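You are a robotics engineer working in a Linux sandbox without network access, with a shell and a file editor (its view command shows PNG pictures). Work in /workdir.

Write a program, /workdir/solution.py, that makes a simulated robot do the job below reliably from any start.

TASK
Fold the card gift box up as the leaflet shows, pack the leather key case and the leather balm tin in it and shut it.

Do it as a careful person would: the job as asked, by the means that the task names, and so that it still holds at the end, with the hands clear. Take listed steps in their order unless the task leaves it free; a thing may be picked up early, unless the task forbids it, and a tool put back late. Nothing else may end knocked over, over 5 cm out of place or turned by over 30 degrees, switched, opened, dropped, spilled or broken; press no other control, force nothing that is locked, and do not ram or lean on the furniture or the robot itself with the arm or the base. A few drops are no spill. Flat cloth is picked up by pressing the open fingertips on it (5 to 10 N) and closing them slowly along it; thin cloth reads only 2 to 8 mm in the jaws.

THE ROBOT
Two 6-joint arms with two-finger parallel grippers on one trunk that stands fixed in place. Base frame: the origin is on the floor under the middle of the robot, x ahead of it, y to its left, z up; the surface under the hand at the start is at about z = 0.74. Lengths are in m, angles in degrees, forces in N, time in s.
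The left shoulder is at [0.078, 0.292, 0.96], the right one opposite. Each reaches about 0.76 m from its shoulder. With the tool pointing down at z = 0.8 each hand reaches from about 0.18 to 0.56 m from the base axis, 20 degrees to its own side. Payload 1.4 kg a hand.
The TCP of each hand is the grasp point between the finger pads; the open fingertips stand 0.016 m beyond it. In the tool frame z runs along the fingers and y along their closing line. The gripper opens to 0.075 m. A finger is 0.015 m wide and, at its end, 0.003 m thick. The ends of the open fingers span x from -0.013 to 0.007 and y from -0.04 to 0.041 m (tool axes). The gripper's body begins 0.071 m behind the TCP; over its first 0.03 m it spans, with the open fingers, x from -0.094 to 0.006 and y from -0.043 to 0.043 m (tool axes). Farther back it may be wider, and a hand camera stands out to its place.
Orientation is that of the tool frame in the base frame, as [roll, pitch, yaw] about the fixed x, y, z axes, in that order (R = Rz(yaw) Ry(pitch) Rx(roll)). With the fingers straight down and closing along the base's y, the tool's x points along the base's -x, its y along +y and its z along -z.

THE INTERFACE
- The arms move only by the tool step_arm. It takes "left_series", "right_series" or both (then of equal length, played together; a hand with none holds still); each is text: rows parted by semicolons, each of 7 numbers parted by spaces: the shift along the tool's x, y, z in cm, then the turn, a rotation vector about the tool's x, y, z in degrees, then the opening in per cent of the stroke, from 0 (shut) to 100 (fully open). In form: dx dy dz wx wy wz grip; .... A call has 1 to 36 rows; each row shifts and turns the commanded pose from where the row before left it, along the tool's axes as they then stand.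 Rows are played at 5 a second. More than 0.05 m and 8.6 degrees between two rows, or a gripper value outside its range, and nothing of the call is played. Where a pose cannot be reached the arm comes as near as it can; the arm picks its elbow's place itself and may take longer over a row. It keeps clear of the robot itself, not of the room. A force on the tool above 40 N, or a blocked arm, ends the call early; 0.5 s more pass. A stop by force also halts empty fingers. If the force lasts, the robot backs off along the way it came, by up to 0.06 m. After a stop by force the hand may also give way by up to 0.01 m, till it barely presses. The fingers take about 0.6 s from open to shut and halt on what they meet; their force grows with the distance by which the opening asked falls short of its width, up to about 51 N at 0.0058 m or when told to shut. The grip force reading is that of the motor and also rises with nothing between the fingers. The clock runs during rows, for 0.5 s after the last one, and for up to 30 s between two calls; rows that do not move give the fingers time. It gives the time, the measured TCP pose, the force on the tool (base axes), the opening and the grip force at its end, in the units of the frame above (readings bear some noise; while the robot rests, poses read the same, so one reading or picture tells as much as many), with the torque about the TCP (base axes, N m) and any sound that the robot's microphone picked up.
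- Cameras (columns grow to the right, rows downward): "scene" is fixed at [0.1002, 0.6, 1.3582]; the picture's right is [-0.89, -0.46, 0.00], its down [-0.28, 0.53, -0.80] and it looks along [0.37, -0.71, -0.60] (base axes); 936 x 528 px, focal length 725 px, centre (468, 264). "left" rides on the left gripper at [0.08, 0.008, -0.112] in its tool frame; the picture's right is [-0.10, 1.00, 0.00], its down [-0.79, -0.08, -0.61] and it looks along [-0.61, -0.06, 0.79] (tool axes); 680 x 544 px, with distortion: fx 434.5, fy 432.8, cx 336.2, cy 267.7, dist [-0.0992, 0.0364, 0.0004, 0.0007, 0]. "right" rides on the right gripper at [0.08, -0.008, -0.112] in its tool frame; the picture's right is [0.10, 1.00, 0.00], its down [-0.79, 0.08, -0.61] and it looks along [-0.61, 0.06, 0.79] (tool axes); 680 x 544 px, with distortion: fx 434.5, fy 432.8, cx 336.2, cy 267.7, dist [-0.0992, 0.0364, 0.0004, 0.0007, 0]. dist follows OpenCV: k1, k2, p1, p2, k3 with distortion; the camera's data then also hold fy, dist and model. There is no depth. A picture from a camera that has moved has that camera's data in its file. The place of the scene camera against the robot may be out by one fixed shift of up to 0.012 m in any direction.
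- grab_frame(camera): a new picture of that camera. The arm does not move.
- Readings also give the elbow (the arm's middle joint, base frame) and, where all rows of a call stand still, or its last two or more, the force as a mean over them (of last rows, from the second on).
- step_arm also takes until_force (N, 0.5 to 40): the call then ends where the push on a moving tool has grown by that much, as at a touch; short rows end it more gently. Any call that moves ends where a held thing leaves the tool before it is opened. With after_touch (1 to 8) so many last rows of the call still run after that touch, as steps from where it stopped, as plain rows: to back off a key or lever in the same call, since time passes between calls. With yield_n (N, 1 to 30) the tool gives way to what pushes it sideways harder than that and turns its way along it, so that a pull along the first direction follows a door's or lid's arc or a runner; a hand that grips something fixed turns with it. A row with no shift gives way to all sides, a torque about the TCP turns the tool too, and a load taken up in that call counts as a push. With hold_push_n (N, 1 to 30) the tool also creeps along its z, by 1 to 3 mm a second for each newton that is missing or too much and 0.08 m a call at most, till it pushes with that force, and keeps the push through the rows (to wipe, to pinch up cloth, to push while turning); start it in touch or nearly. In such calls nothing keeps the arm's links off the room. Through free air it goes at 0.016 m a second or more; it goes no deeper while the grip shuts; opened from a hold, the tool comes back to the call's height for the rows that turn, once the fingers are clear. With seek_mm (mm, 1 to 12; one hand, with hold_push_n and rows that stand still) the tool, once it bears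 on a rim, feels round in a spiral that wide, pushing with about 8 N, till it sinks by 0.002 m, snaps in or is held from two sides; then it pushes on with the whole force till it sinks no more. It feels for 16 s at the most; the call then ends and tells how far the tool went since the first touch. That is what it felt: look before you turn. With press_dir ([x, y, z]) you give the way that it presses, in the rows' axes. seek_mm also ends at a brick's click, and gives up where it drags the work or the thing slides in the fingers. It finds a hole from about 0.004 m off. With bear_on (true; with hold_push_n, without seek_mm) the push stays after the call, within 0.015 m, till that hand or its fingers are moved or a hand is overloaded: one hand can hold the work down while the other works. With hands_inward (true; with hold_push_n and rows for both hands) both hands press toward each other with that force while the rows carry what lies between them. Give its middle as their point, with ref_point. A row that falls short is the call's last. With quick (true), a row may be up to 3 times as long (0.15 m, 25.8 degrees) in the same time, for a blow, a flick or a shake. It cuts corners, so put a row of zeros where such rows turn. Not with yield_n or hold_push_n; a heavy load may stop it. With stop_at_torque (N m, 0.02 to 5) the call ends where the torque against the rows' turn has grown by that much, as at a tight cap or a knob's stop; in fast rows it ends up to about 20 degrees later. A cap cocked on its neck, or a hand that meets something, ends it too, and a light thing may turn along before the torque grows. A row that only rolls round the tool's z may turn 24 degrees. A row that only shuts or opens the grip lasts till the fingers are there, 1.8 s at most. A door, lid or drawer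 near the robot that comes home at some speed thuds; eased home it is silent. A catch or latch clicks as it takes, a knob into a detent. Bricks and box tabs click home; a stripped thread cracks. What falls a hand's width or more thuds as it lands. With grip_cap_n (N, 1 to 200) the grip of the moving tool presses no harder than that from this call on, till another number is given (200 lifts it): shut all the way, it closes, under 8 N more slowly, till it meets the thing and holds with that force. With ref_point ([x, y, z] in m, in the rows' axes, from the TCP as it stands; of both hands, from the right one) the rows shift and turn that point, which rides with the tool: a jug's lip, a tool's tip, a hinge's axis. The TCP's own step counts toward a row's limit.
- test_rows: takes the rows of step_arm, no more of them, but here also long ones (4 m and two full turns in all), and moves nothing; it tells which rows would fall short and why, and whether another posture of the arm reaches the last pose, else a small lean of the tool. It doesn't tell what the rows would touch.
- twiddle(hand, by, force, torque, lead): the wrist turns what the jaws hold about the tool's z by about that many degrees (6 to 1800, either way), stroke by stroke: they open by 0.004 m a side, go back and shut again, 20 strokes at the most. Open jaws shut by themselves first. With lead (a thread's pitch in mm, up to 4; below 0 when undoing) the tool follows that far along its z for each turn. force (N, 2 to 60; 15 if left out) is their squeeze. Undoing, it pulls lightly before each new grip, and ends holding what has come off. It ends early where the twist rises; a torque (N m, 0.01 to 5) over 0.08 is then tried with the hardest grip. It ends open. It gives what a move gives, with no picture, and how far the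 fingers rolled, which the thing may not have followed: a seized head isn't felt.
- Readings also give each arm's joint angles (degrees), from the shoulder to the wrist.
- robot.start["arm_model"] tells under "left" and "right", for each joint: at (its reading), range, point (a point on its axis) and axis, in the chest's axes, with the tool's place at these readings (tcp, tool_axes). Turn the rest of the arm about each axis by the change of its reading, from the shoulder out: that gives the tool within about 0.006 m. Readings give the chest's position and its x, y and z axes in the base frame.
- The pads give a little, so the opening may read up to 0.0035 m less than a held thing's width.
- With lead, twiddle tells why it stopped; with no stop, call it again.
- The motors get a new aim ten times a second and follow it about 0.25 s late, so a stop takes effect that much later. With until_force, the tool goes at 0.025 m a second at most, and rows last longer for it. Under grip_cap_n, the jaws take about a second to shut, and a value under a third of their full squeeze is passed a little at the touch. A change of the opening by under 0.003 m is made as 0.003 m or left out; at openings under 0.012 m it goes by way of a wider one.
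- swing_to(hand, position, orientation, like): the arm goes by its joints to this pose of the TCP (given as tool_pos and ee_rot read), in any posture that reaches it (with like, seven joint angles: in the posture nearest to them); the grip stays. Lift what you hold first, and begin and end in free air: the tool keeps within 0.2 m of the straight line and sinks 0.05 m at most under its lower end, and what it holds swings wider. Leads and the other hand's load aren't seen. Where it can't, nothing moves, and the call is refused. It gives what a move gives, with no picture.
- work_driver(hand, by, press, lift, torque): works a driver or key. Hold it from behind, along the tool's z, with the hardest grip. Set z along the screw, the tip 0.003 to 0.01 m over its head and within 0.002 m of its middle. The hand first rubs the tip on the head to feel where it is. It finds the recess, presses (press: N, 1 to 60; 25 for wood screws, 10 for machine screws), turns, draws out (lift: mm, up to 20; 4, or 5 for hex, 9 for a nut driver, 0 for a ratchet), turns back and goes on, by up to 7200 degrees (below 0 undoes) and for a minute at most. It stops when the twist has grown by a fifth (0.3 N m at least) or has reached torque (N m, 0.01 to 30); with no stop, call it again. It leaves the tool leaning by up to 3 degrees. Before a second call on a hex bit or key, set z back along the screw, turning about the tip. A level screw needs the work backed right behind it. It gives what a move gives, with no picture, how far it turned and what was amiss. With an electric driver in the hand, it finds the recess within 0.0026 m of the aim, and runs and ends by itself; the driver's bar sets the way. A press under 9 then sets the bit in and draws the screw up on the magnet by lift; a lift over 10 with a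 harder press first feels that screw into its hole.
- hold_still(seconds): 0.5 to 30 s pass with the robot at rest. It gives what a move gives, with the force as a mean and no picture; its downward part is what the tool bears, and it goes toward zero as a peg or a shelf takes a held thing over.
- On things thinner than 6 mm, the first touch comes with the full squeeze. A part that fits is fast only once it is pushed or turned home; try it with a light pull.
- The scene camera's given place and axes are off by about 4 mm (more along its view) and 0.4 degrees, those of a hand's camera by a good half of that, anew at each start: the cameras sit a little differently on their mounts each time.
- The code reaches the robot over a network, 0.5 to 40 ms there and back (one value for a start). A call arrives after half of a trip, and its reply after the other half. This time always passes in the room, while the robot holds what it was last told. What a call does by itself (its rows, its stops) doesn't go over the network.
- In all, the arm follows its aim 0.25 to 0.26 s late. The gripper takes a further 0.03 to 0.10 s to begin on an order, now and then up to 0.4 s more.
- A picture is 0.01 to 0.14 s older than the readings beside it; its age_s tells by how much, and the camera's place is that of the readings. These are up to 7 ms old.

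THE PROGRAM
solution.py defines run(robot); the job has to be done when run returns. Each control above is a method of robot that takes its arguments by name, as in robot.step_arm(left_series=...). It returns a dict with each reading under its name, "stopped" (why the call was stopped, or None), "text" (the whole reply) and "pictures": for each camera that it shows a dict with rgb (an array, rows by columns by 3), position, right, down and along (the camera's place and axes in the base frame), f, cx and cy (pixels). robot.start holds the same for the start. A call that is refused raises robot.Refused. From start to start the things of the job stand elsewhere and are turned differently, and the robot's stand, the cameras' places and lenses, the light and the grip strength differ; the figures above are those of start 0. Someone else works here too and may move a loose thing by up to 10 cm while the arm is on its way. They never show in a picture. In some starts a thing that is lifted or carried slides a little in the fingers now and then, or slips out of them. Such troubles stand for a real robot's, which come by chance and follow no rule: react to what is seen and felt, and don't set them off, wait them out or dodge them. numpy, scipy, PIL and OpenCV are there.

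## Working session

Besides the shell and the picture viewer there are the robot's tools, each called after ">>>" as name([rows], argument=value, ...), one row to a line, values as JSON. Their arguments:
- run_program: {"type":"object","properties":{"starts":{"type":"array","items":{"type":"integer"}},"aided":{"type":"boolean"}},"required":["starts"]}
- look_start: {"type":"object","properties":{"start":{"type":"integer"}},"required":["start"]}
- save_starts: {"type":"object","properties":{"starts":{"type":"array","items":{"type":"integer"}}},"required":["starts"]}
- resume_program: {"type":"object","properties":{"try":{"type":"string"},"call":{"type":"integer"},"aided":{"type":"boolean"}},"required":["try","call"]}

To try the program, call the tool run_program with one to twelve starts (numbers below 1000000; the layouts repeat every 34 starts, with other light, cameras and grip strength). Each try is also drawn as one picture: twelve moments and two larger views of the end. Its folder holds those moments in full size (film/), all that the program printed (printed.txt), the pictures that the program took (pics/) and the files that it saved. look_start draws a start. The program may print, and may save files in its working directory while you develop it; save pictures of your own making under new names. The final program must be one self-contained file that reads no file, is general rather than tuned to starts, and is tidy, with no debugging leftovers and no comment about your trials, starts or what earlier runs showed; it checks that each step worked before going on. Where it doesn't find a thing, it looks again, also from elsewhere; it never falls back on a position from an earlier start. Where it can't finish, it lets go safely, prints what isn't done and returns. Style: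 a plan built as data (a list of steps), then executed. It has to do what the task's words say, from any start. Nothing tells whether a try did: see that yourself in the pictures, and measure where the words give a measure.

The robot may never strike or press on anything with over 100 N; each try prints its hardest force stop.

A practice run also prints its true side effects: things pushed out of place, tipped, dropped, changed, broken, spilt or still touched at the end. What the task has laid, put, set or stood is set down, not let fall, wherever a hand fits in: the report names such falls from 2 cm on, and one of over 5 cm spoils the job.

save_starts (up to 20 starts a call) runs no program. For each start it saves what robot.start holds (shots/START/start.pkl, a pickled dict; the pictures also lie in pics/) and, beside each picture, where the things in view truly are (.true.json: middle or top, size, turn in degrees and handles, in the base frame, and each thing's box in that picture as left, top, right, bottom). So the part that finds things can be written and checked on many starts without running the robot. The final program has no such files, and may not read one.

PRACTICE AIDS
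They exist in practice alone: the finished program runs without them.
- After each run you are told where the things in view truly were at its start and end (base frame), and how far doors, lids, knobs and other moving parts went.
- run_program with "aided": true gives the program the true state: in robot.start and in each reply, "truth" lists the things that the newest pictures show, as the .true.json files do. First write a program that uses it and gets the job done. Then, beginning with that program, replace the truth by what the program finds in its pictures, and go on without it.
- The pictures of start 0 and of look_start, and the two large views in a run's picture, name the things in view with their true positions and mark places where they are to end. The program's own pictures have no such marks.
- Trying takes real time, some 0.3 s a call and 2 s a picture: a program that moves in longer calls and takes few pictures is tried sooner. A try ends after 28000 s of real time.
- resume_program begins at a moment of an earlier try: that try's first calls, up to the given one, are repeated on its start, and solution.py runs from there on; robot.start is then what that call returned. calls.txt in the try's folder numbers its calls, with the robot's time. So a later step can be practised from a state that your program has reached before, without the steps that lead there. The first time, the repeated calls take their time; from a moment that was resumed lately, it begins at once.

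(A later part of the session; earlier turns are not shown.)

>>> run_program(starts=[201,300,301,303,310,312,314,317,319,322,324,327], aided=true)

```text
start 201: the program ran to its end; ended at 1034 s after 397 calls; force stops 0; side effects: none; picture: runs/063_start201/film.png
truly, at the start (base frame, m): card gift box middle [0.534, -0.169, 0.741], turned 173.0 degrees; leather key case middle [0.633, 0.062, 0.75], turned 161.0 degrees; card gift box inside top [0.533, -0.17, 0.743], turned 173.0 degrees; leather balm tin middle [0.471, 0.056, 0.75], turned -90.0 degrees; card gift box right back ear middle [0.411, -0.246, 0.741], turned to 0.0 degrees (shut 90.0, open 0.0); card gift box right side middle [0.422, -0.155, 0.741], turned to -0.0 degrees (shut 90.0, open 0.0); card gift box right lid wing middle [0.411, -0.337, 0.741], turned to 0.0 degrees (shut 90.0, open 0.0); card gift box right front ear middle [0.434, -0.063, 0.741], turned to -0.0 degrees (shut 90.0, open 0.0); card gift box back wall middle [0.522, -0.26, 0.741], turned to -0.0 degrees (shut 90.0, open 0.0); card gift box lid middle [0.512, -0.347, 0.741], turned to -0.0 degrees (shut 90.0, open 0.0); card gift box front wall middle [0.545, -0.077, 0.741], turned to -0.0 degrees (shut 90.0, open 0.0); card gift box wall top middle [0.548, -0.048, 0.741], turned to -0.0 degrees (shut 90.0, open 0.0); card gift box inner wall middle [0.552, -0.02, 0.741], turned to -0.0 degrees (shut 90.0, open 0.0); card gift box lid flap middle [0.502, -0.428, 0.741], turned to 0.0 degrees (shut 90.0, open 0.0); card gift box left back ear middle [0.634, -0.273, 0.741], turned to 0.0 degrees (shut 90.0, open 0.0); card gift box left side middle [0.645, -0.182, 0.741], turned to -0.0 degrees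 (shut 90.0, open 0.0)
truly, at the end (base frame, m): card gift box middle [0.402, 0.016, 0.741], turned -179.0 degrees; card gift box right front ear middle [0.344, 0.079, 0.767], turned to 89.6 degrees (shut 90.0, open 0.0); card gift box wall top middle [0.401, 0.08, 0.792], turned to 90.7 degrees (shut 90.0, open 0.0); card gift box front wall middle [0.401, 0.083, 0.767], turned to 89.4 degrees (shut 90.0, open 0.0)
truly, parts that move: card gift box right back ear turns from 90 (shut) to 0 (open) degrees: 0 at the start, -27.3 to 154.5 on the way, 89.5 at the end; card gift box right side turns from 90 (shut) to 0 (open) degrees: -0 at the start, -0 to 147.8 on the way, 89.8 at the end; card gift box right lid wing turns from 90 (shut) to 0 (open) degrees: 0 at the start, 0 to 160.4 on the way, 93.7 at the end; card gift box right front ear turns from 90 (shut) to 0 (open) degrees: -0 at the start, -27 to 152.8 on the way, 89.6 at the end; card gift box back wall turns from 90 (shut) to 0 (open) degrees: -0 at the start, -1.3 to 90.5 on the way, 87.6 at the end; card gift box lid turns from 90 (shut) to 0 (open) degrees: -0 at the start, -1.6 to 93.7 on the way, 93.7 at the end; card gift box front wall turns from 90 (shut) to 0 (open) degrees: -0 at the start, -1 to 90.4 on the way, 89.4 at the end; card gift box wall top turns from 90 (shut) to 0 (open) degrees: -0 at the start, -0.2 to 97.5 on the way, 90.7 at the end

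start 300: the program ran to its end; ended at 307 s after 167 calls; force stops 0; side effects: none; picture: runs/063_start300/film.png
truly, at the start (base frame, m): card gift box middle [0.472, -0.182, 0.741], turned 174.0 degrees; leather key case middle [0.536, 0.063, 0.75], turned -62.0 degrees; card gift box inside top [0.471, -0.184, 0.743], turned 174.0 degrees; leather balm tin middle [0.375, 0.083, 0.75], turned -66.0 degrees; card gift box right lid wing middle [0.353, -0.353, 0.741], turned to 0.0 degrees (shut 90.0, open 0.0); card gift box lid flap middle [0.445, -0.442, 0.741], turned to 0.0 degrees (shut 90.0, open 0.0); card gift box lid middle [0.453, -0.36, 0.741], turned to -0.0 degrees (shut 90.0, open 0.0); card gift box right back ear middle [0.351, -0.262, 0.741], turned to 0.0 degrees (shut 90.0, open 0.0); card gift box back wall middle [0.462, -0.274, 0.741], turned to -0.0 degrees (shut 90.0, open 0.0); card gift box left lid wing middle [0.553, -0.374, 0.741], turned to 0.0 degrees (shut 90.0, open 0.0); card gift box right side middle [0.36, -0.171, 0.741], turned to -0.0 degrees (shut 90.0, open 0.0)
truly, at the end (base frame, m): card gift box middle [0.472, -0.182, 0.741], turned 174.0 degrees; leather key case middle [0.536, 0.063, 0.75], turned -62.0 degrees; card gift box inside top [0.471, -0.184, 0.743], turned 174.0 degrees; leather balm tin middle [0.346, 0.34, 0.75], turned -66.0 degrees; card gift box right lid wing middle [0.353, -0.353, 0.741], turned to 0.0 degrees (shut 90.0, open 0.0); card gift box lid flap middle [0.445, -0.442, 0.741], turned to 0.0 degrees (shut 90.0, open 0.0); card gift box right back ear middle [0.351, -0.262, 0.741], turned to 0.0 degrees (shut 90.0, open 0.0); card gift box lid middle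 [0.453, -0.36, 0.741], turned to -0.0 degrees (shut 90.0, open 0.0); card gift box back wall middle [0.462, -0.274, 0.741], turned to -0.0 degrees (shut 90.0, open 0.0); card gift box right side middle [0.36, -0.171, 0.741], turned to -0.0 degrees (shut 90.0, open 0.0); card gift box left lid wing middle [0.553, -0.374, 0.741], turned to 0.0 degrees (shut 90.0, open 0.0); card gift box left back ear middle [0.574, -0.285, 0.741], turned to 0.0 degrees (shut 90.0, open 0.0)
truly, parts that move: card gift box right lid wing turns from 90 (shut) to 0 (open) degrees: 0 at the start, 0 to 0 on the way, 0 at the end; card gift box lid flap turns from 90 (shut) to 0 (open) degrees: 0 at the start, 0 to 0 on the way, 0 at the end; card gift box lid turns from 90 (shut) to 0 (open) degrees: -0 at the start, -0 to -0 on the way, -0 at the end; card gift box right back ear turns from 90 (shut) to 0 (open) degrees: 0 at the start, 0 to 0 on the way, 0 at the end; card gift box back wall turns from 90 (shut) to 0 (open) degrees: -0 at the start, -0 to -0 on the way, -0 at the end; card gift box left lid wing turns from 90 (shut) to 0 (open) degrees: 0 at the start, 0 to 0 on the way, 0 at the end; card gift box right side turns from 90 (shut) to 0 (open) degrees: -0 at the start, -0 to -0 on the way, -0 at the end; card gift box right front ear turns from 90 (shut) to 0 (open) degrees: -0 at the start, -0 to -0 on the way, -0 at the end
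Trying to put the balm tin aside: the balm tin is not between the fingers
Trying to put the balm tin aside: the balm tin does not show
Trying to put the balm tin aside: the balm tin does not show
Trying to put the balm tin aside: the balm tin does not show

start 301: the program ran to its end; ended at 1029 s after 399 calls; force stops 0; side effects: none; picture: runs/063_start301/film.png
truly, at the start (base frame, m): card gift box middle [0.47, -0.132, 0.741], turned -159.0 degrees; leather key case middle [0.592, 0.126, 0.75], turned 42.0 degrees; card gift box inside top [0.47, -0.133, 0.743], turned -159.0 degrees; leather balm tin middle [0.436, 0.123, 0.75], turned -103.0 degrees; card gift box inner wall middle [0.415, 0.007, 0.741], turned to -0.0 degrees (shut 90.0, open 0.0); card gift box wall top middle [0.425, -0.019, 0.741], turned to -0.0 degrees (shut 90.0, open 0.0); card gift box right side middle [0.365, -0.173, 0.741], turned to -0.0 degrees (shut 90.0, open 0.0); card gift box right front ear middle [0.332, -0.087, 0.741], turned to -0.0 degrees (shut 90.0, open 0.0); card gift box front wall middle [0.436, -0.046, 0.741], turned to -0.0 degrees (shut 90.0, open 0.0); card gift box right back ear middle [0.399, -0.258, 0.741], turned to 0.0 degrees (shut 90.0, open 0.0); card gift box left front ear middle [0.54, -0.005, 0.741], turned to -0.0 degrees (shut 90.0, open 0.0); card gift box back wall middle [0.503, -0.218, 0.741], turned to -0.0 degrees (shut 90.0, open 0.0); card gift box right lid wing middle [0.442, -0.338, 0.741], turned to 0.0 degrees (shut 90.0, open 0.0); card gift box lid middle [0.535, -0.299, 0.741], turned to -0.0 degrees (shut 90.0, open 0.0); card gift box left side middle [0.574, -0.091, 0.741], turned to -0.0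 degrees (shut 90.0, open 0.0); card gift box left back ear middle [0.607, -0.176, 0.741], turned to 0.0 degrees (shut 90.0, open 0.0)
truly, at the end (base frame, m): card gift box middle [0.404, 0.015, 0.741], turned -179.0 degrees; card gift box right front ear middle [0.345, 0.078, 0.767], turned to 89.6 degrees (shut 90.0, open 0.0); card gift box wall top middle [0.403, 0.079, 0.793], turned to 90.5 degrees (shut 90.0, open 0.0); card gift box front wall middle [0.403, 0.082, 0.767], turned to 89.4 degrees (shut 90.0, open 0.0)
truly, parts that move: card gift box inner wall turns from 90 (shut) to 0 (open) degrees: -0 at the start, -0.1 to 108.9 on the way, 88.7 at the end; card gift box wall top turns from 90 (shut) to 0 (open) degrees: -0 at the start, -0.1 to 97.6 on the way, 90.5 at the end; card gift box right side turns from 90 (shut) to 0 (open) degrees: -0 at the start, -0 to 147.4 on the way, 89.8 at the end; card gift box right front ear turns from 90 (shut) to 0 (open) degrees: -0 at the start, -25.7 to 152.8 on the way, 89.6 at the end; card gift box front wall turns from 90 (shut) to 0 (open) degrees: -0 at the start, -2.5 to 90.5 on the way, 89.4 at the end; card gift box right back ear turns from 90 (shut) to 0 (open) degrees: 0 at the start, -26 to 156.4 on the way, 89.5 at the end; card gift box left front ear turns from 90 (shut) to 0 (open) degrees: -0 at the start, -27.9 to 140 on the way, 89.6 at the end; card gift box back wall turns from 90 (shut) to 0 (open) degrees: -0 at the start, -1.7 to 90.5 on the way, 87.6 at the end

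start 303: the program ran to its end; ended at 1045 s after 413 calls; force stops 0; side effects: none; picture: runs/063_start303/film.png
truly, at the start (base frame, m): card gift box middle [0.534, -0.169, 0.741], turned 173.0 degrees; leather key case middle [0.633, 0.062, 0.75], turned 161.0 degrees; card gift box inside top [0.533, -0.17, 0.743], turned 173.0 degrees; leather balm tin middle [0.471, 0.056, 0.75], turned -90.0 degrees; card gift box right front ear middle [0.434, -0.063, 0.741], turned to -0.0 degrees (shut 90.0, open 0.0); card gift box lid flap middle [0.502, -0.428, 0.741], turned to 0.0 degrees (shut 90.0, open 0.0); card gift box right lid wing middle [0.411, -0.337, 0.741], turned to 0.0 degrees (shut 90.0, open 0.0); card gift box inner wall middle [0.552, -0.02, 0.741], turned to -0.0 degrees (shut 90.0, open 0.0); card gift box wall top middle [0.548, -0.048, 0.741], turned to -0.0 degrees (shut 90.0, open 0.0); card gift box right side middle [0.422, -0.155, 0.741], turned to -0.0 degrees (shut 90.0, open 0.0); card gift box front wall middle [0.545, -0.077, 0.741], turned to -0.0 degrees (shut 90.0, open 0.0); card gift box lid middle [0.512, -0.347, 0.741], turned to -0.0 degrees (shut 90.0, open 0.0); card gift box right back ear middle [0.411, -0.246, 0.741], turned to 0.0 degrees (shut 90.0, open 0.0); card gift box left lid wing middle [0.612, -0.362, 0.741], turned to 0.0 degrees (shut 90.0, open 0.0); card gift box back wall middle [0.522, -0.26, 0.741], turned to -0.0 degrees (shut 90.0, open 0.0); card gift box left front ear middle [0.656, -0.091, 0.741], turned to -0.0 degrees (shut 90.0, open 0.0)
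truly, at the end (base frame, m): card gift box middle [0.406, 0.019, 0.741], turned -179.0 degrees; card gift box wall top middle [0.405, 0.082, 0.792], turned to 94.8 degrees (shut 90.0, open 0.0); card gift box front wall middle [0.405, 0.086, 0.767], turned to 89.5 degrees (shut 90.0, open 0.0)
truly, parts that move: card gift box right front ear turns from 90 (shut) to 0 (open) degrees: -0 at the start, -23.8 to 152.7 on the way, 89.6 at the end; card gift box lid flap turns from 90 (shut) to 0 (open) degrees: 0 at the start, 0 to 120.6 on the way, 86.1 at the end; card gift box right lid wing turns from 90 (shut) to 0 (open) degrees: 0 at the start, 0 to 157.5 on the way, 91.7 at the end; card gift box inner wall turns from 90 (shut) to 0 (open) degrees: -0 at the start, -0 to 100.7 on the way, 84.4 at the end; card gift box wall top turns from 90 (shut) to 0 (open) degrees: -0 at the start, -0.3 to 97.5 on the way, 94.8 at the end; card gift box right side turns from 90 (shut) to 0 (open) degrees: -0 at the start, -0 to 146.7 on the way, 89.8 at the end; card gift box front wall turns from 90 (shut) to 0 (open) degrees: -0 at the start, -1.4 to 90.5 on the way, 89.5 at the end; card gift box lid turns from 90 (shut) to 0 (open) degrees: -0 at the start, -0.7 to 93.6 on the way, 93.6 at the end
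Trying to put the key case aside: a finger has landed on the key case

start 310: the program ran to its end; ended at 1261 s after 489 calls; force stops 0; side effects: none; picture: runs/063_start310/film.png
truly, at the start (base frame, m): card gift box middle [0.479, -0.181, 0.741], turned 177.0 degrees; leather key case middle [0.637, 0.129, 0.75], turned 115.0 degrees; card gift box inside top [0.479, -0.182, 0.743], turned 177.0 degrees; leather balm tin middle [0.508, 0.139, 0.75], turned -89.0 degrees; card gift box lid flap middle [0.464, -0.442, 0.741], turned to 0.0 degrees (shut 90.0, open 0.0); card gift box right lid wing middle [0.368, -0.357, 0.741], turned to 0.0 degrees (shut 90.0, open 0.0); card gift box lid middle [0.469, -0.36, 0.741], turned to -0.0 degrees (shut 90.0, open 0.0); card gift box right back ear middle [0.362, -0.266, 0.741], turned to 0.0 degrees (shut 90.0, open 0.0); card gift box left lid wing middle [0.569, -0.368, 0.741], turned to 0.0 degrees (shut 90.0, open 0.0); card gift box back wall middle [0.474, -0.273, 0.741], turned to -0.0 degrees (shut 90.0, open 0.0); card gift box right side middle [0.367, -0.174, 0.741], turned to -0.0 degrees (shut 90.0, open 0.0); card gift box left back ear middle [0.585, -0.279, 0.741], turned to 0.0 degrees (shut 90.0, open 0.0)
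truly, at the end (base frame, m): card gift box middle [0.409, 0.013, 0.741], turned -180.0 degrees; card gift box right front ear middle [0.351, 0.076, 0.767], turned to 89.6 degrees (shut 90.0, open 0.0); card gift box wall top middle [0.408, 0.076, 0.792], turned to 93.8 degrees (shut 90.0, open 0.0)
truly, parts that move: card gift box lid flap turns from 90 (shut) to 0 (open) degrees: 0 at the start, 0 to 120.8 on the way, 85.8 at the end; card gift box right lid wing turns from 90 (shut) to 0 (open) degrees: 0 at the start, 0 to 158.3 on the way, 92.6 at the end; card gift box lid turns from 90 (shut) to 0 (open) degrees: -0 at the start, -1.3 to 93.9 on the way, 93.9 at the end; card gift box right back ear turns from 90 (shut) to 0 (open) degrees: 0 at the start, -26.9 to 155 on the way, 89.5 at the end; card gift box left lid wing turns from 90 (shut) to 0 (open) degrees: 0 at the start, 0 to 162.8 on the way, 94.7 at the end; card gift box back wall turns from 90 (shut) to 0 (open) degrees: -0 at the start, -1 to 90.5 on the way, 87.6 at the end; card gift box right side turns from 90 (shut) to 0 (open) degrees: -0 at the start, -0 to 147.7 on the way, 89.8 at the end; card gift box left back ear turns from 90 (shut) to 0 (open) degrees: 0 at the start, -26.8 to 148.7 on the way, 89.5 at the end
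Trying to turn the front ears in: an ear has sprung back
Trying to fold the far wing: the wing- has not come up
Trying to fold the flap: the flap has not come up

start 312: the program ran to its end; ended at 1294 s after 505 calls; force stops 0; side effects: none; picture: runs/063_start312/film.png
truly, at the start (base frame, m): card gift box middle [0.493, -0.204, 0.741], turned -149.0 degrees; leather key case middle [0.638, 0.017, 0.75], turned 158.0 degrees; card gift box inside top [0.494, -0.206, 0.743], turned -149.0 degrees; leather balm tin middle [0.477, 0.091, 0.75], turned -96.0 degrees; card gift box right front ear middle [0.35, -0.183, 0.741], turned to -0.0 degrees (shut 90.0, open 0.0); card gift box right side middle [0.397, -0.262, 0.741], turned to -0.0 degrees (shut 90.0, open 0.0); card gift box front wall middle [0.446, -0.125, 0.741], turned to -0.0 degrees (shut 90.0, open 0.0); card gift box wall top middle [0.431, -0.101, 0.741], turned to -0.0 degrees (shut 90.0, open 0.0); card gift box right back ear middle [0.445, -0.341, 0.741], turned to 0.0 degrees (shut 90.0, open 0.0); card gift box inner wall middle [0.416, -0.076, 0.741], turned to -0.0 degrees (shut 90.0, open 0.0); card gift box back wall middle [0.541, -0.283, 0.741], turned to -0.0 degrees (shut 90.0, open 0.0); card gift box right lid wing middle [0.501, -0.412, 0.741], turned to 0.0 degrees (shut 90.0, open 0.0); card gift box left front ear middle [0.541, -0.067, 0.741], turned to -0.0 degrees (shut 90.0, open 0.0); card gift box left side middle [0.589, -0.146, 0.741], turned to -0.0 degrees (shut 90.0, open 0.0); card gift box lid middle [0.586, -0.358, 0.741], turned to -0.0 degrees (shut 90.0, open 0.0); card gift box left back ear middle [0.637, -0.225, 0.741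], turned to 0.0 degrees (shut 90.0, open 0.0)
truly, at the end (base frame, m): card gift box middle [0.429, 0.161, 0.741], turned 167.0 degrees; leather key case middle [0.464, 0.16, 0.753], turned 77.0 degrees; card gift box inside top [0.428, 0.159, 0.743], turned 167.0 degrees; leather balm tin middle [0.401, 0.199, 0.753], turned 155.0 degrees; card gift box right side middle [0.344, 0.18, 0.767], turned to 89.2 degrees (shut 90.0, open 0.0); card gift box wall top middle [0.443, 0.223, 0.792], turned to 90.9 degrees (shut 90.0, open 0.0); card gift box front wall middle [0.443, 0.226, 0.767], turned to 89.4 degrees (shut 90.0, open 0.0); card gift box inner wall middle [0.442, 0.219, 0.767], turned to 88.3 degrees (shut 90.0, open 0.0); card gift box right lid wing middle [0.322, 0.083, 0.846], turned to 76.1 degrees (shut 90.0, open 0.0); card gift box right back ear middle [0.358, 0.113, 0.767], turned to 91.3 degrees (shut 90.0, open 0.0); card gift box lid flap middle [0.404, 0.051, 0.906], turned to 82.8 degrees (shut 90.0, open 0.0)
truly, parts that move: card gift box right front ear turns from 90 (shut) to 0 (open) degrees: -0 at the start, -26 to 152.2 on the way, 89.6 at the end; card gift box right side turns from 90 (shut) to 0 (open) degrees: -0 at the start, -0 to 147.5 on the way, 89.2 at the end; card gift box front wall turns from 90 (shut) to 0 (open) degrees: -0 at the start, -1.5 to 90.5 on the way, 89.4 at the end; card gift box wall top turns from 90 (shut) to 0 (open) degrees: -0 at the start, -0.1 to 97.4 on the way, 90.9 at the end; card gift box right back ear turns from 90 (shut) to 0 (open) degrees: 0 at the start, -26.4 to 156.1 on the way, 91.3 at the end; card gift box inner wall turns from 90 (shut) to 0 (open) degrees: -0 at the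 start, -0 to 108.1 on the way, 88.3 at the end; card gift box back wall turns from 90 (shut) to 0 (open) degrees: -0 at the start, -0.8 to 91 on the way, 47.8 at the end; card gift box right lid wing turns from 90 (shut) to 0 (open) degrees: 0 at the start, 0 to 139.6 on the way, 76.1 at the end
Trying to shut the box: the flap does not go in
Trying to shut the box: the flap does not bend in
Trying to shut the box: the flap does not bend in
Trying to shut the box: the flap does not bend in

start 314: the program ran to its end; ended at 1006 s after 391 calls; force stops 0; side effects: none; picture: runs/063_start314/film.png
truly, at the start (base frame, m): card gift box middle [0.407, -0.038, 0.741], turned -170.0 degrees; leather key case middle [0.516, 0.215, 0.75], turned 30.0 degrees; card gift box inside top [0.407, -0.04, 0.743], turned -170.0 degrees; leather balm tin middle [0.405, 0.184, 0.75], turned -80.0 degrees; card gift box right back ear middle [0.312, -0.148, 0.741], turned to 0.0 degrees (shut 90.0, open 0.0); card gift box right side middle [0.296, -0.058, 0.741], turned to -0.0 degrees (shut 90.0, open 0.0); card gift box back wall middle [0.423, -0.129, 0.741], turned to -0.0 degrees (shut 90.0, open 0.0); card gift box right lid wing middle [0.339, -0.235, 0.741], turned to 0.0 degrees (shut 90.0, open 0.0); card gift box right front ear middle [0.28, 0.033, 0.741], turned to -0.0 degrees (shut 90.0, open 0.0); card gift box lid middle [0.438, -0.215, 0.741], turned to -0.0 degrees (shut 90.0, open 0.0); card gift box front wall middle [0.391, 0.053, 0.741], turned to -0.0 degrees (shut 90.0, open 0.0); card gift box wall top middle [0.386, 0.081, 0.741], turned to -0.0 degrees (shut 90.0, open 0.0); card gift box left back ear middle [0.533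, -0.109, 0.741], turned to 0.0 degrees (shut 90.0, open 0.0); card gift box left side middle [0.517, -0.019, 0.741], turned to -0.0 degrees (shut 90.0, open 0.0); card gift box lid flap middle [0.452, -0.296, 0.741], turned to 0.0 degrees (shut 90.0, open 0.0); card gift box inner wall middle [0.381, 0.109, 0.741], turned to -0.0 degrees (shut 90.0, open 0.0)
truly, at the end (base frame, m): card gift box middle [0.398, 0.014, 0.741], turned -179.0 degrees; card gift box right front ear middle [0.34, 0.077, 0.767], turned to 89.6 degrees (shut 90.0, open 0.0); card gift box wall top middle [0.397, 0.078, 0.792], turned to 91.8 degrees (shut 90.0, open 0.0)
truly, parts that move: card gift box right back ear turns from 90 (shut) to 0 (open) degrees: 0 at the start, -23.5 to 155.7 on the way, 89.5 at the end; card gift box right side turns from 90 (shut) to 0 (open) degrees: -0 at the start, -0 to 146.5 on the way, 89.8 at the end; card gift box back wall turns from 90 (shut) to 0 (open) degrees: -0 at the start, -1.8 to 90.5 on the way, 87.6 at the end; card gift box right lid wing turns from 90 (shut) to 0 (open) degrees: 0 at the start, 0 to 160.7 on the way, 93.3 at the end; card gift box right front ear turns from 90 (shut) to 0 (open) degrees: -0 at the start, -23.2 to 152.4 on the way, 89.6 at the end; card gift box lid turns from 90 (shut) to 0 (open) degrees: -0 at the start, -1.9 to 92.9 on the way, 92.9 at the end; card gift box front wall turns from 90 (shut) to 0 (open) degrees: -0 at the start, -2.8 to 90.5 on the way, 89.4 at the end; card gift box wall top turns from 90 (shut) to 0 (open) degrees: -0 at the start, -0.3 to 97.4 on the way, 91.8 at the end

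start 317: the program ran to its end; ended at 997 s after 388 calls; force stops 0; side effects: none; picture: runs/063_start317/film.png
truly, at the start (base frame, m): card gift box middle [0.439, 0.047, 0.741], turned -161.0 degrees; leather key case middle [0.531, 0.297, 0.75], turned -107.0 degrees; card gift box inside top [0.439, 0.046, 0.743], turned -161.0 degrees; leather balm tin middle [0.407, 0.284, 0.75], turned -59.0 degrees; card gift box inner wall middle [0.389, 0.188, 0.741], turned to -0.0 degrees (shut 90.0, open 0.0); card gift box wall top middle [0.398, 0.162, 0.741], turned to -0.0 degrees (shut 90.0, open 0.0); card gift box right front ear middle [0.302, 0.097, 0.741], turned to -0.0 degrees (shut 90.0, open 0.0); card gift box front wall middle [0.408, 0.134, 0.741], turned to -0.0 degrees (shut 90.0, open 0.0); card gift box right lid wing middle [0.404, -0.158, 0.741], turned to 0.0 degrees (shut 90.0, open 0.0); card gift box lid flap middle [0.526, -0.199, 0.741], turned to 0.0 degrees (shut 90.0, open 0.0); card gift box left front ear middle [0.514, 0.172, 0.741], turned to -0.0 degrees (shut 90.0, open 0.0); card gift box right side middle [0.333, 0.01, 0.741], turned to -0.0 degrees (shut 90.0, open 0.0); card gift box right back ear middle [0.364, -0.076, 0.741], turned to 0.0 degrees (shut 90.0, open 0.0); card gift box lid middle [0.498, -0.122, 0.741], turned to -0.0 degrees (shut 90.0, open 0.0); card gift box left side middle [0.544, 0.085, 0.741], turned to -0.0 degrees (shut 90.0, open 0.0); card gift box back wall middle [0.469, -0.04, 0.741], turned to -0.0 degrees (shut 90.0, open 0.0)
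truly, at the end (base frame, m): card gift box middle [0.393, 0.013, 0.741], turned -180.0 degrees; card gift box wall top middle [0.392, 0.077, 0.792], turned to 94.2 degrees (shut 90.0, open 0.0)
truly, parts that move: card gift box inner wall turns from 90 (shut) to 0 (open) degrees: -0 at the start, -0 to 100.3 on the way, 85 at the end; card gift box wall top turns from 90 (shut) to 0 (open) degrees: -0 at the start, -0 to 97.4 on the way, 94.2 at the end; card gift box right front ear turns from 90 (shut) to 0 (open) degrees: -0 at the start, -26.7 to 152.8 on the way, 89.6 at the end; card gift box front wall turns from 90 (shut) to 0 (open) degrees: -0 at the start, -1.6 to 90.5 on the way, 89.5 at the end; card gift box right lid wing turns from 90 (shut) to 0 (open) degrees: 0 at the start, 0 to 160.2 on the way, 92.3 at the end; card gift box lid flap turns from 90 (shut) to 0 (open) degrees: 0 at the start, 0 to 120.9 on the way, 86.7 at the end; card gift box left front ear turns from 90 (shut) to 0 (open) degrees: -0 at the start, -32.2 to 143.1 on the way, 89.6 at the end; card gift box right side turns from 90 (shut) to 0 (open) degrees: -0 at the start, -0 to 147.7 on the way, 89.8 at the end

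start 319: the program ran to its end; ended at 1348 s after 549 calls; force stops 0; side effects: none; picture: runs/063_start319/film.png
truly, at the start (base frame, m): card gift box middle [0.479, -0.077, 0.741], turned -177.0 degrees; leather key case middle [0.576, 0.225, 0.75], turned 139.0 degrees; card gift box inside top [0.479, -0.079, 0.743], turned -177.0 degrees; leather balm tin middle [0.473, 0.246, 0.75], turned -63.0 degrees; card gift box right side middle [0.367, -0.083, 0.741], turned to -0.0 degrees (shut 90.0, open 0.0); card gift box right back ear middle [0.372, -0.175, 0.741], turned to 0.0 degrees (shut 90.0, open 0.0); card gift box right front ear middle [0.362, 0.009, 0.741], turned to -0.0 degrees (shut 90.0, open 0.0); card gift box inner wall middle [0.471, 0.072, 0.741], turned to -0.0 degrees (shut 90.0, open 0.0); card gift box right lid wing middle [0.388, -0.264, 0.741], turned to 0.0 degrees (shut 90.0, open 0.0); card gift box back wall middle [0.484, -0.169, 0.741], turned to -0.0 degrees (shut 90.0, open 0.0); card gift box wall top middle [0.473, 0.044, 0.741], turned to -0.0 degrees (shut 90.0, open 0.0); card gift box front wall middle [0.474, 0.015, 0.741], turned to -0.0 degrees (shut 90.0, open 0.0); card gift box lid middle [0.488, -0.256, 0.741], turned to -0.0 degrees (shut 90.0, open 0.0); card gift box left front ear middle [0.586, 0.021, 0.741], turned to -0.0 degrees (shut 90.0, open 0.0); card gift box lid flap middle [0.492, -0.339, 0.741], turned to 0.0 degrees (shut 90.0, open 0.0); card gift box left side middle [0.591, -0.071, 0.741], turned to -0.0 degrees (shut 90.0, open 0.0)
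truly, at the end (base frame, m): card gift box middle [0.403, 0.015, 0.741], turned -179.0 degrees; card gift box right front ear middle [0.344, 0.077, 0.767], turned to 89.6 degrees (shut 90.0, open 0.0); card gift box wall top middle [0.402, 0.078, 0.793], turned to 88.4 degrees (shut 90.0, open 0.0); card gift box front wall middle [0.401, 0.082, 0.767], turned to 89.4 degrees (shut 90.0, open 0.0)
truly, parts that move: card gift box right side turns from 90 (shut) to 0 (open) degrees: -0 at the start, -0 to 147.1 on the way, 89.8 at the end; card gift box right back ear turns from 90 (shut) to 0 (open) degrees: 0 at the start, -25.1 to 154.7 on the way, 89.5 at the end; card gift box right front ear turns from 90 (shut) to 0 (open) degrees: -0 at the start, -24.8 to 152.8 on the way, 89.6 at the end; card gift box inner wall turns from 90 (shut) to 0 (open) degrees: -0 at the start, -0 to 109.7 on the way, 90.8 at the end; card gift box right lid wing turns from 90 (shut) to 0 (open) degrees: 0 at the start, 0 to 162.2 on the way, 93.6 at the end; card gift box back wall turns from 90 (shut) to 0 (open) degrees: -0 at the start, -1.6 to 90.5 on the way, 87.6 at the end; card gift box wall top turns from 90 (shut) to 0 (open) degrees: -0 at the start, -0.1 to 97.2 on the way, 88.4 at the end; card gift box front wall turns from 90 (shut) to 0 (open) degrees: -0 at the start, -1.4 to 90.5 on the way, 89.4 at the end
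Trying to fold one side up: the robot stopped early (stopped in row 18 (left hand): the arm was blocked (hand on something outside); the commanded pose is now the measured one)
Trying to fold one side up: the robot stopped early (stopped in row 18 (left hand): the arm was blocked (hand on something outside); the commanded pose is now the measured one)
Trying to fold one side up: the robot stopped early (stopped in row 18 (left hand): the arm was blocked (hand on something outside); the commanded pose is now the measured one)
Trying to fold the flap: the flap has not come up

start 322: the program ran to its end; ended at 981 s after 383 calls; force stops 0; side effects: none; picture: runs/063_start322/film.png
truly, at the start (base frame, m): card gift box middle [0.35, -0.06, 0.741], turned 157.0 degrees; leather key case middle [0.453, 0.205, 0.75], turned 30.0 degrees; card gift box inside top [0.349, -0.062, 0.743], turned 157.0 degrees; leather balm tin middle [0.35, 0.193, 0.75], turned -74.0 degrees; card gift box right side middle [0.246, -0.016, 0.741], turned to -0.0 degrees (shut 90.0, open 0.0); card gift box right back ear middle [0.21, -0.101, 0.741], turned to 0.0 degrees (shut 90.0, open 0.0); card gift box back wall middle [0.313, -0.145, 0.741], turned to -0.0 degrees (shut 90.0, open 0.0); card gift box right front ear middle [0.283, 0.069, 0.741], turned to -0.0 degrees (shut 90.0, open 0.0); card gift box front wall middle [0.386, 0.024, 0.741], turned to -0.0 degrees (shut 90.0, open 0.0); card gift box right lid wing middle [0.185, -0.188, 0.741], turned to 0.0 degrees (shut 90.0, open 0.0); card gift box lid middle [0.279, -0.225, 0.741], turned to 0.0 degrees (shut 90.0, open 0.0); card gift box wall top middle [0.397, 0.051, 0.741], turned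 to -0.0 degrees (shut 90.0, open 0.0); card gift box inner wall middle [0.409, 0.077, 0.741], turned to -0.0 degrees (shut 90.0, open 0.0); card gift box left side middle [0.453, -0.105, 0.741], turned to -0.0 degrees (shut 90.0, open 0.0); card gift box left back ear middle [0.416, -0.189, 0.741], turned to 0.0 degrees (shut 90.0, open 0.0); card gift box left front ear middle [0.489, -0.02, 0.741], turned to -0.0 degrees (shut 90.0, open 0.0)
truly, at the end (base frame, m): card gift box middle [0.391, 0.009, 0.741], turned 180.0 degrees; card gift box right front ear middle [0.334, 0.072, 0.767], turned to 89.6 degrees (shut 90.0, open 0.0); card gift box wall top middle [0.391, 0.073, 0.792], turned to 92.0 degrees (shut 90.0, open 0.0); card gift box front wall middle [0.391, 0.076, 0.767], turned to 89.4 degrees (shut 90.0, open 0.0)
truly, parts that move: card gift box right side turns from 90 (shut) to 0 (open) degrees: -0 at the start, -0 to 147.4 on the way, 89.8 at the end; card gift box right back ear turns from 90 (shut) to 0 (open) degrees: 0 at the start, -26 to 155.5 on the way, 89.4 at the end; card gift box back wall turns from 90 (shut) to 0 (open) degrees: -0 at the start, -1.5 to 90.5 on the way, 87.5 at the end; card gift box right front ear turns from 90 (shut) to 0 (open) degrees: -0 at the start, -25.7 to 152.4 on the way, 89.6 at the end; card gift box front wall turns from 90 (shut) to 0 (open) degrees: -0 at the start, -3.1 to 90.4 on the way, 89.4 at the end; card gift box right lid wing turns from 90 (shut) to 0 (open) degrees: 0 at the start, 0 to 158.6 on the way, 90.8 at the end; card gift box lid turns from 90 (shut) to 0 (open) degrees: 0 at the start, -1 to 92.8 on the way, 92.8 at the end; card gift box wall top turns from 90 (shut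) to 0 (open) degrees: -0 at the start, -0.1 to 97.2 on the way, 92 at the end

start 324: the program ran to its end; ended at 1015 s after 388 calls; force stops 0; side effects: none; picture: runs/063_start324/film.png
truly, at the start (base frame, m): card gift box middle [0.475, -0.043, 0.741], turned -175.0 degrees; leather key case middle [0.587, 0.223, 0.75], turned 161.0 degrees; card gift box inside top [0.475, -0.045, 0.743], turned -175.0 degrees; leather balm tin middle [0.428, 0.226, 0.75], turned -55.0 degrees; card gift box inner wall middle [0.462, 0.106, 0.741], turned to -0.0 degrees (shut 90.0, open 0.0); card gift box right front ear middle [0.355, 0.039, 0.741], turned to -0.0 degrees (shut 90.0, open 0.0); card gift box wall top middle [0.464, 0.077, 0.741], turned to -0.0 degrees (shut 90.0, open 0.0); card gift box right side middle [0.363, -0.053, 0.741], turned to -0.0 degrees (shut 90.0, open 0.0); card gift box right back ear middle [0.371, -0.144, 0.741], turned to 0.0 degrees (shut 90.0, open 0.0); card gift box front wall middle [0.467, 0.049, 0.741], turned to -0.0 degrees (shut 90.0, open 0.0); card gift box right lid wing middle [0.39, -0.234, 0.741], turned to 0.0 degrees (shut 90.0, open 0.0); card gift box back wall middle [0.483, -0.135, 0.741], turned to -0.0 degrees (shut 90.0, open 0.0); card gift box left front ear middle [0.578, 0.059, 0.741], turned to -0.0 degrees (shut 90.0, open 0.0); card gift box lid middle [0.49, -0.222, 0.741], turned to -0.0 degrees (shut 90.0, open 0.0); card gift box left side middle [0.587, -0.033, 0.741], turned to -0.0 degrees (shut 90.0, open 0.0); card gift box lid flap middle [0.498, -0.304, 0.741], turned to 0.0 degrees (shut 90.0, open 0.0)
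truly, at the end (base frame, m): card gift box middle [0.392, 0.021, 0.741], turned -180.0 degrees; card gift box right front ear middle [0.334, 0.084, 0.767], turned to 89.6 degrees (shut 90.0, open 0.0); card gift box wall top middle [0.391, 0.085, 0.792], turned to 92.9 degrees (shut 90.0, open 0.0); card gift box front wall middle [0.391, 0.088, 0.767], turned to 89.5 degrees (shut 90.0, open 0.0)
truly, parts that move: card gift box inner wall turns from 90 (shut) to 0 (open) degrees: -0 at the start, -0 to 107.8 on the way, 86.3 at the end; card gift box right front ear turns from 90 (shut) to 0 (open) degrees: -0 at the start, -23.3 to 152.7 on the way, 89.6 at the end; card gift box wall top turns from 90 (shut) to 0 (open) degrees: -0 at the start, -0.1 to 97.5 on the way, 92.9 at the end; card gift box right side turns from 90 (shut) to 0 (open) degrees: -0 at the start, -0 to 146.6 on the way, 89.8 at the end; card gift box right back ear turns from 90 (shut) to 0 (open) degrees: 0 at the start, -23.6 to 156.1 on the way, 89.5 at the end; card gift box front wall turns from 90 (shut) to 0 (open) degrees: -0 at the start, -1.5 to 90.4 on the way, 89.5 at the end; card gift box right lid wing turns from 90 (shut) to 0 (open) degrees: 0 at the start, 0 to 159.3 on the way, 92.7 at the end; card gift box back wall turns from 90 (shut) to 0 (open) degrees: -0 at the start, -2.1 to 90.5 on the way, 87.6 at the end

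start 327: the program ran to its end; ended at 1039 s after 401 calls; force stops 0; side effects: none; picture: runs/063_start327/film.png
truly, at the start (base frame, m): card gift box middle [0.39, -0.143, 0.741], turned 158.0 degrees; leather key case middle [0.486, 0.19, 0.75], turned -92.0 degrees; card gift box inside top [0.39, -0.145, 0.743], turned 158.0 degrees; leather balm tin middle [0.388, 0.19, 0.75], turned -87.0 degrees; card gift box right side middle [0.286, -0.102, 0.741], turned to -0.0 degrees (shut 90.0, open 0.0); card gift box right back ear middle [0.252, -0.188, 0.741], turned to 0.0 degrees (shut 90.0, open 0.0); card gift box right front ear middle [0.32, -0.016, 0.741], turned to -0.0 degrees (shut 90.0, open 0.0); card gift box back wall middle [0.356, -0.229, 0.741], turned to -0.0 degrees (shut 90.0, open 0.0); card gift box front wall middle [0.424, -0.058, 0.741], turned to -0.0 degrees (shut 90.0, open 0.0); card gift box wall top middle [0.435, -0.031, 0.741], turned to -0.0 degrees (shut 90.0, open 0.0); card gift box right lid wing middle [0.23, -0.276, 0.741], turned to 0.0 degrees (shut 90.0, open 0.0); card gift box inner wall middle [0.445, -0.004, 0.741], turned to -0.0 degrees (shut 90.0, open 0.0); card gift box lid middle [0.325, -0.31, 0.741], turned to -0.0 degrees (shut 90.0, open 0.0); card gift box left side middle [0.495, -0.185, 0.741], turned to -0.0 degrees (shut 90.0, open 0.0); card gift box left back ear middle [0.461, -0.27, 0.741], turned to 0.0 degrees (shut 90.0, open 0.0); card gift box left front ear middle [0.528, -0.098, 0.741], turned to -0.0 degrees (shut 90.0, open 0.0)
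truly, at the end (base frame, m): card gift box middle [0.397, 0.01, 0.741], turned -179.0 degrees; card gift box right front ear middle [0.339, 0.073, 0.767], turned to 89.6 degrees (shut 90.0, open 0.0); card gift box wall top middle [0.396, 0.074, 0.792], turned to 91.7 degrees (shut 90.0, open 0.0); card gift box front wall middle [0.396, 0.077, 0.767], turned to 89.4 degrees (shut 90.0, open 0.0)
truly, parts that move: card gift box right side turns from 90 (shut) to 0 (open) degrees: -0 at the start, -0 to 147.1 on the way, 89.8 at the end; card gift box right back ear turns from 90 (shut) to 0 (open) degrees: 0 at the start, -25.2 to 155.9 on the way, 89.6 at the end; card gift box right front ear turns from 90 (shut) to 0 (open) degrees: -0 at the start, -24.9 to 152.6 on the way, 89.6 at the end; card gift box back wall turns from 90 (shut) to 0 (open) degrees: -0 at the start, -2.3 to 90.5 on the way, 87.6 at the end; card gift box front wall turns from 90 (shut) to 0 (open) degrees: -0 at the start, -2.3 to 90.5 on the way, 89.4 at the end; card gift box wall top turns from 90 (shut) to 0 (open) degrees: -0 at the start, -0.1 to 97.6 on the way, 91.7 at the end; card gift box right lid wing turns from 90 (shut) to 0 (open) degrees: 0 at the start, 0 to 157.5 on the way, 91.9 at the end; card gift box inner wall turns from 90 (shut) to 0 (open) degrees: -0 at the start, -0 to 108 on the way, 87.5 at the end
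```

```bash
cd /workdir; python3 dev/brief.py 063_start312 "fold the near wing" | cut -c1-150 | grep -v "relieve\|back_off" | head -150
```

```text
== 063_start312
STEP fold the near wing call 274 t=746 13:14:27
 chose grip:1 R (180, 10, 0) room 32
 276 look R m0.000 s5097 533 88 143B w+=1 | err [3 -1] -0.3 w+=0 m0.000 B
 chose grip:1 R (180, 10, 0) room 31
 277 prise:11 R[108 196 4] a[-3 -2 3] F[-1 6 2] g68.9/0 | 534 87 143B tilt41
 281 prise:14 R[105 197 0] a[0 -4 1] F[2 0 24] g68.9/0 | 534 87 143B tilt41
 282 prise:17 R[101 197 0] a[-1 -3 1] F[4 1 25] g59.5/15 | 534 87 143B tilt41
 283 prise:25 R[96 197 11] a[1 -3 1] F[3 0 24] g55.3/9 | 534 87 143B w+=33 tilt41
 284 prise:33 R[105 197 0] a[-1 -3 1] F[3 0 23] g66.8/0 | 534 87 143B w+=12 tilt41
 285 prise:17 R[101 197 0] a[-2 -3 1] F[4 0 23] g56.3/10 | 534 87 143B tilt41
 286 prise:25 R[96 197 11] a[3 -3 2] F[3 1 24] g51.1/9 | 534 87 143B w+=44 tilt41
 287 prise:33 R[106 197 0] a[-1 -3 1] F[2 -2 23] g64.8/0 | 534 87 143B w+=18 tilt41
 288 prise:34 R[107 194 29] a[-2 -1 2] F[-1 0 -3] g71.1/0 | 534 87 143B tilt41
 290 look R m0.000 s5138 531 90 143B w+=20 | err [5 -1] -0.1 w+=18 m0.000 B
 chose grip:1 R (180, 10, 0) room 31
 291 stand_up:10 R[111 195 23] a[-3 -1 4] F[1 1 2] g68.9/0 | 534 87 143B tilt41
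 295 stand_up:18 R[86 195 33] a[-1 2 -2] F[0 -2 3] g2.1/54 | 535 90 143B w+=89 tilt40
 296 overbend:10 R[71 197 6] a[-6 -3 2] F[5 2 13] g8.8/0 | 537 89 146B ba=39 w+=140 tilt39
 298 overbend:15 R[82 192 54] a[1 -2 3] F[1 2 -2] g44.8/0 | 533 84 143B w+=81 tilt38
 300 look R m0.000 s5166 533 86 142B w+=84 | err [4 -2] -0.8 w+=81 m0.000 B
```

```bash
cd /workdir && python3 dev/brief.py 063_start319 "fold one side up" "fold the other" | cut -c1-150 | grep -v "relieve\|back_off" | head -60; grep "calibrated" runs/063_start319/log.txt | cut -c1-140; grep "find\|take\|PRINT\|gain\|calib" runs/063_start300/log.txt | cut -c1-130 | head -24
```

```text
== 063_start319
STEP fold one side up call 66 t=135 12:57:16
 chose drag:3 R ((0, 0), -92, 0) room 20
 69 drag:7 R[7 1 3] a[10 3 -2] F[-8 0 11] g74.6/0 | 417 -65 186 
 70 drag:10 R[8 1 3] a[8 3 -1] F[-7 0 11] g74.6/0 | 407 -63 187 
 71 drag:12 R[5 1 35] a[3 -1 -2] F[1 0 -1] g75.0/0 | 407 -63 187 
 73 look R m0.000 s7619 406 -65 187 | err [1 1] 0.1 m0.000 
 chose drag:3 L ((0, 0), 223, 0) room 29
 76 drag:7 L[-7 -32 -2] a[-3 1 3] F[-1 5 10] g74.5/0 | 425 28 188 
 77 drag:10 L[-7 -32 -2] a[-3 1 3] F[-1 6 11] g74.5/0 | 425 28 188 
 78 drag:12 L[-8 -31 31] a[0 -2 -2] F[-1 0 -1] g74.5/0 | 425 28 188 
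 80 look L m0.000 s7051 425 28 188 | err [0 0] -0.3 m0.000 
 chose grip:1 L (180, 20, -25) room 21
 82 look L m0.000 s6702 424 29 188 s-=-0 | err [1 -2] -0.3 s-=0 m0.000 
 chose grip:1 L (180, 20, -25) room 21
 83 prise:11 L[-110 -27 7] a[0 1 1] F[-2 1 1] g74.5/0 | 425 28 188 
 86 prise:14 L[-106 -33 -8] a[-4 7 9] F[-2 2 21] g74.2/0 | 425 28 188 
 87 prise:17 L[-102 -31 -6] a[-3 5 8] F[-4 1 20] g65.5/11 | 426 28 188 
 88 prise:25 L[-85 -32 0] a[-16 6 14] F[0 0 19] g24.3/0 | 427 29 188 s-=5 
 89 prise:34 L[-102 -23 47] a[2 -3 -2] F[-7 6 -2] g30.2/0 | 427 29 188 
 91 look L m0.000 s6602 426 30 188 s-=4 | err [1 -2] -0.3 s-=5 m0.000 
 chose grip:1 L (180, 20, -25) room 21
 92 prise:11 L[-109 -27 7] a[-1 1 2] F[2 -1 2] g74.6/0 | 427 29 188 
 96 prise:14 L[-108 -29 -6] a[-2 2 8] F[2 -1 21] g74.6/0 | 427 29 188 
 97 prise:17 L[-103 -29 -6] a[-1 3 8] F[-2 0 19] g63.3/10 | 429 29 188 
 STOP 98 stopped in row 18 (left hand): the arm was blocked (hand on something outside)
 98 prise:25 L[-112 -27 14] a[1 1 0] F[-3 1 17] g44.2/0 | 428 28 188 s-=10 
PRINT Trying to fold one side up: the robot stopped early (stopped in row 18 (left hand): the arm was blocked (hand on something outside))
 109 look L m0.000 s5472 431 30 187 s+=0 s-=9 | err [0 -1] -0.2 s+=0 s-=9 m0.000 
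 chose grip:1 L (180, 30, 0) room 18
 111 look L m0.000 s6849 429 31 187 s-=9 | err [2 -2] -0.4 s-=9 m0.000 
 chose grip:1 L (180, 30, 0) room 18
 112 prise:11 L[-107 -1 13] a[-2 0 0] F[-10 5 -1] g74.7/0 | 431 29 187 
 116 prise:14 L[-105 -7 -5] a[-4 5 8] F[-3 2 19] g74.4/0 | 431 29 187 
 117 prise:17 L[-102 -5 -5] a[-1 4 7] F[-4 1 17] g62.4/10 | 432 30 187 
 STOP 118 stopped in row 18 (left hand): the arm was blocked (hand on something outside)
 118 prise:25 L[-111 -3 15] a[1 1 0] F[-4 1 15] g43.2/0 | 432 29 187 s-=12 
PRINT Trying to fold one side up: the robot stopped early (stopped in row 18 (left hand): the arm was blocked (hand on something outside))
 129 look L m0.000 s5530 435 31 186 s+=0 s-=11 | err [0 -1] 0.0 s+=0 s-=11 m0.000 
 chose grip:1 L (180, 30, 0) room 18
 131 look L m0.000 s6867 433 31 186 s-=10 | err [2 -2] -0.2 s-=11 m0.000 
 chose grip:1 L (180, 30, 0) room 18
 132 prise:11 L[-107 -2 14] a[-3 1 1] F[-2 0 2] g75.0/0 | 435 29 186 
 136 prise:14 L[-102 -7 -8] a[-8 5 10] F[-5 2 21] g74.8/0 | 434 29 186 
 137 prise:17 L[-100 -6 -6] a[-4 4 9] F[-1 0 20] g66.2/10 | 436 29 186 
 STOP 138 stopped in row 18 (left hand): the arm was blocked (hand on something outside)
 138 prise:25 L[-110 -3 15] a[1 1 0] F[-3 1 15] g41.3/0 | 434 28 186 
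PRINT Trying to fold one side up: the robot stopped early (stopped in row 18 (left hand): the arm was blocked (hand on something outside))
 149 look L m0.000 s5534 436 30 186 s+=0 s-=13 | err [-1 -1] -0.1 s+=0 s-=13 m0.000 
 chose drag:3 L ((0, 0), 144, 0) room 26
 150 drag:7 L[-1 -12 -1] a[2 -3 2] F[-5 10 10] g74.7/0 | 433 45 187 
 151 drag:10 L[-1 -13 -1] a[2 -3 3] F[-2 5 11] g74.7/0 | 432 47 187 
 152 drag:12 L[0 -13 31] a[-2 -1 -2] F[1 0 -2] g74.8/0 | 432 47 187 
 154 look L m0.000 s7216 431 48 186 | err [1 0] -0.2 m0.000 
 chose grip:1 L (180, 20, -25) room 20
 156 look L m0.000 s7339 431 48 186 s-=13 | err [1 -1] -0.3 s-=13 m0.000 
 chose grip:1 L (180, 20, -25) room 20
 157 prise:11 L[-108 -26 14] a[-3 1 2] F[4 -2 2] g74.8/0 | 432 47 187 
 161 prise:14 L[-109 -29 -5] a[-1 3 7] F[-1 2 19] g74.7/0 | 432 47 187 
 162 prise:17 L[-103 -28 -5] a[-1 2 7] F[-4 1 17] g62.6/9 | 434 48 186 
  9 calibrated 6 miss 1.04 479 -85 182 table [280 596 680 -172 4] line 400 gauge [0 -7] -0.6 lens [0. 0. 0.] [0. 0. 0.]
  43 calibrated 22 miss 1.31 478 -79 183 table [280 596 680 -160 4] line 400 gauge [-1 -1] 0.1 lens [ 0.1 -2.8 -3.4] [-2.1  1.3 -0.8]
STEP find the blank, the leaflet and the things call 0 t=0 12:50:37
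gain [np.float64(40.69909501352635)]
  9 calibrated 5 miss 1.02 468 -186 174 table [232 328 640 -156 -10] line 400 gauge [-4 -4] -0.5 lens [0. 0. 0.] [0. 0. 0.]
  44 calibrated 20 miss 1.09 468 -184 174 table [232 328 640 -152 -10] line 400 gauge [-4 -2] -0.1 lens [0. 0. 0.] [-3.8  0.7  5.9
  46 find balm tin 0.80 [370 82] 0 err [-2 1] 0 z750
  47 take:2 L[127 -254 38] a[-2 0 1] F[-2 1 1] g75.2/0 | 468 -184 174  
  49 take:4 L[127 -254 2] a[-2 0 1] F[0 0 1] g75.2/0 | 468 -184 174  
  50 take:6 L[129 -255 0] a[-4 0 3] F[-1 1 0] g0.0/23 | 468 -184 174  
PRINT Trying to put the balm tin aside: the balm tin is not between the fingers
  61 find balm tin 0.05 [442 118] 0 err [-5 3] 0 z750
  63 find balm tin 0.16 [424 106] 0 err [-23 -9] 0 z750
  65 find balm tin 0.78 [442 124] 0 err [-5 9] 0 z750
  67 find balm tin 0.79 [444 120] 0 err [-3 5] 0 z750
  68 take:2 L[58 -299 38] a[-2 -1 0] F[-2 1 1] g75.2/0 | 468 -184 174  
  71 take:4 L[57 -299 2] a[-1 -1 2] F[1 0 0] g75.2/0 | 468 -184 174  
  72 take:6 L[57 -299 0] a[-1 -1 4] F[1 0 0] g51.2/23 | 468 -184 174  
  76 find balm tin 0.21 [340 326] 0 err [-4 -12] 0 z750
  78 find balm tin 0.24 [342 326] 0 err [-2 -12] 0 z750
  80 find balm tin 0.00 [234 -600] 0 err [-110 -938] 0 z750
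  82 find balm tin 0.00 [234 -600] 0 err [-110 -938] 0 z750
  84 find balm tin 0.00 [234 -600] 0 err [-110 -938] 0 z750
  86 find balm tin 0.18 [338 326] 0 err [-6 -12] 0 z750
  88 find balm tin 0.00 [432 300] 0 err [88 -38] 0 z750
  90 find balm tin 0.00 [234 -600] 0 err [-110 -938] 0 z750
```

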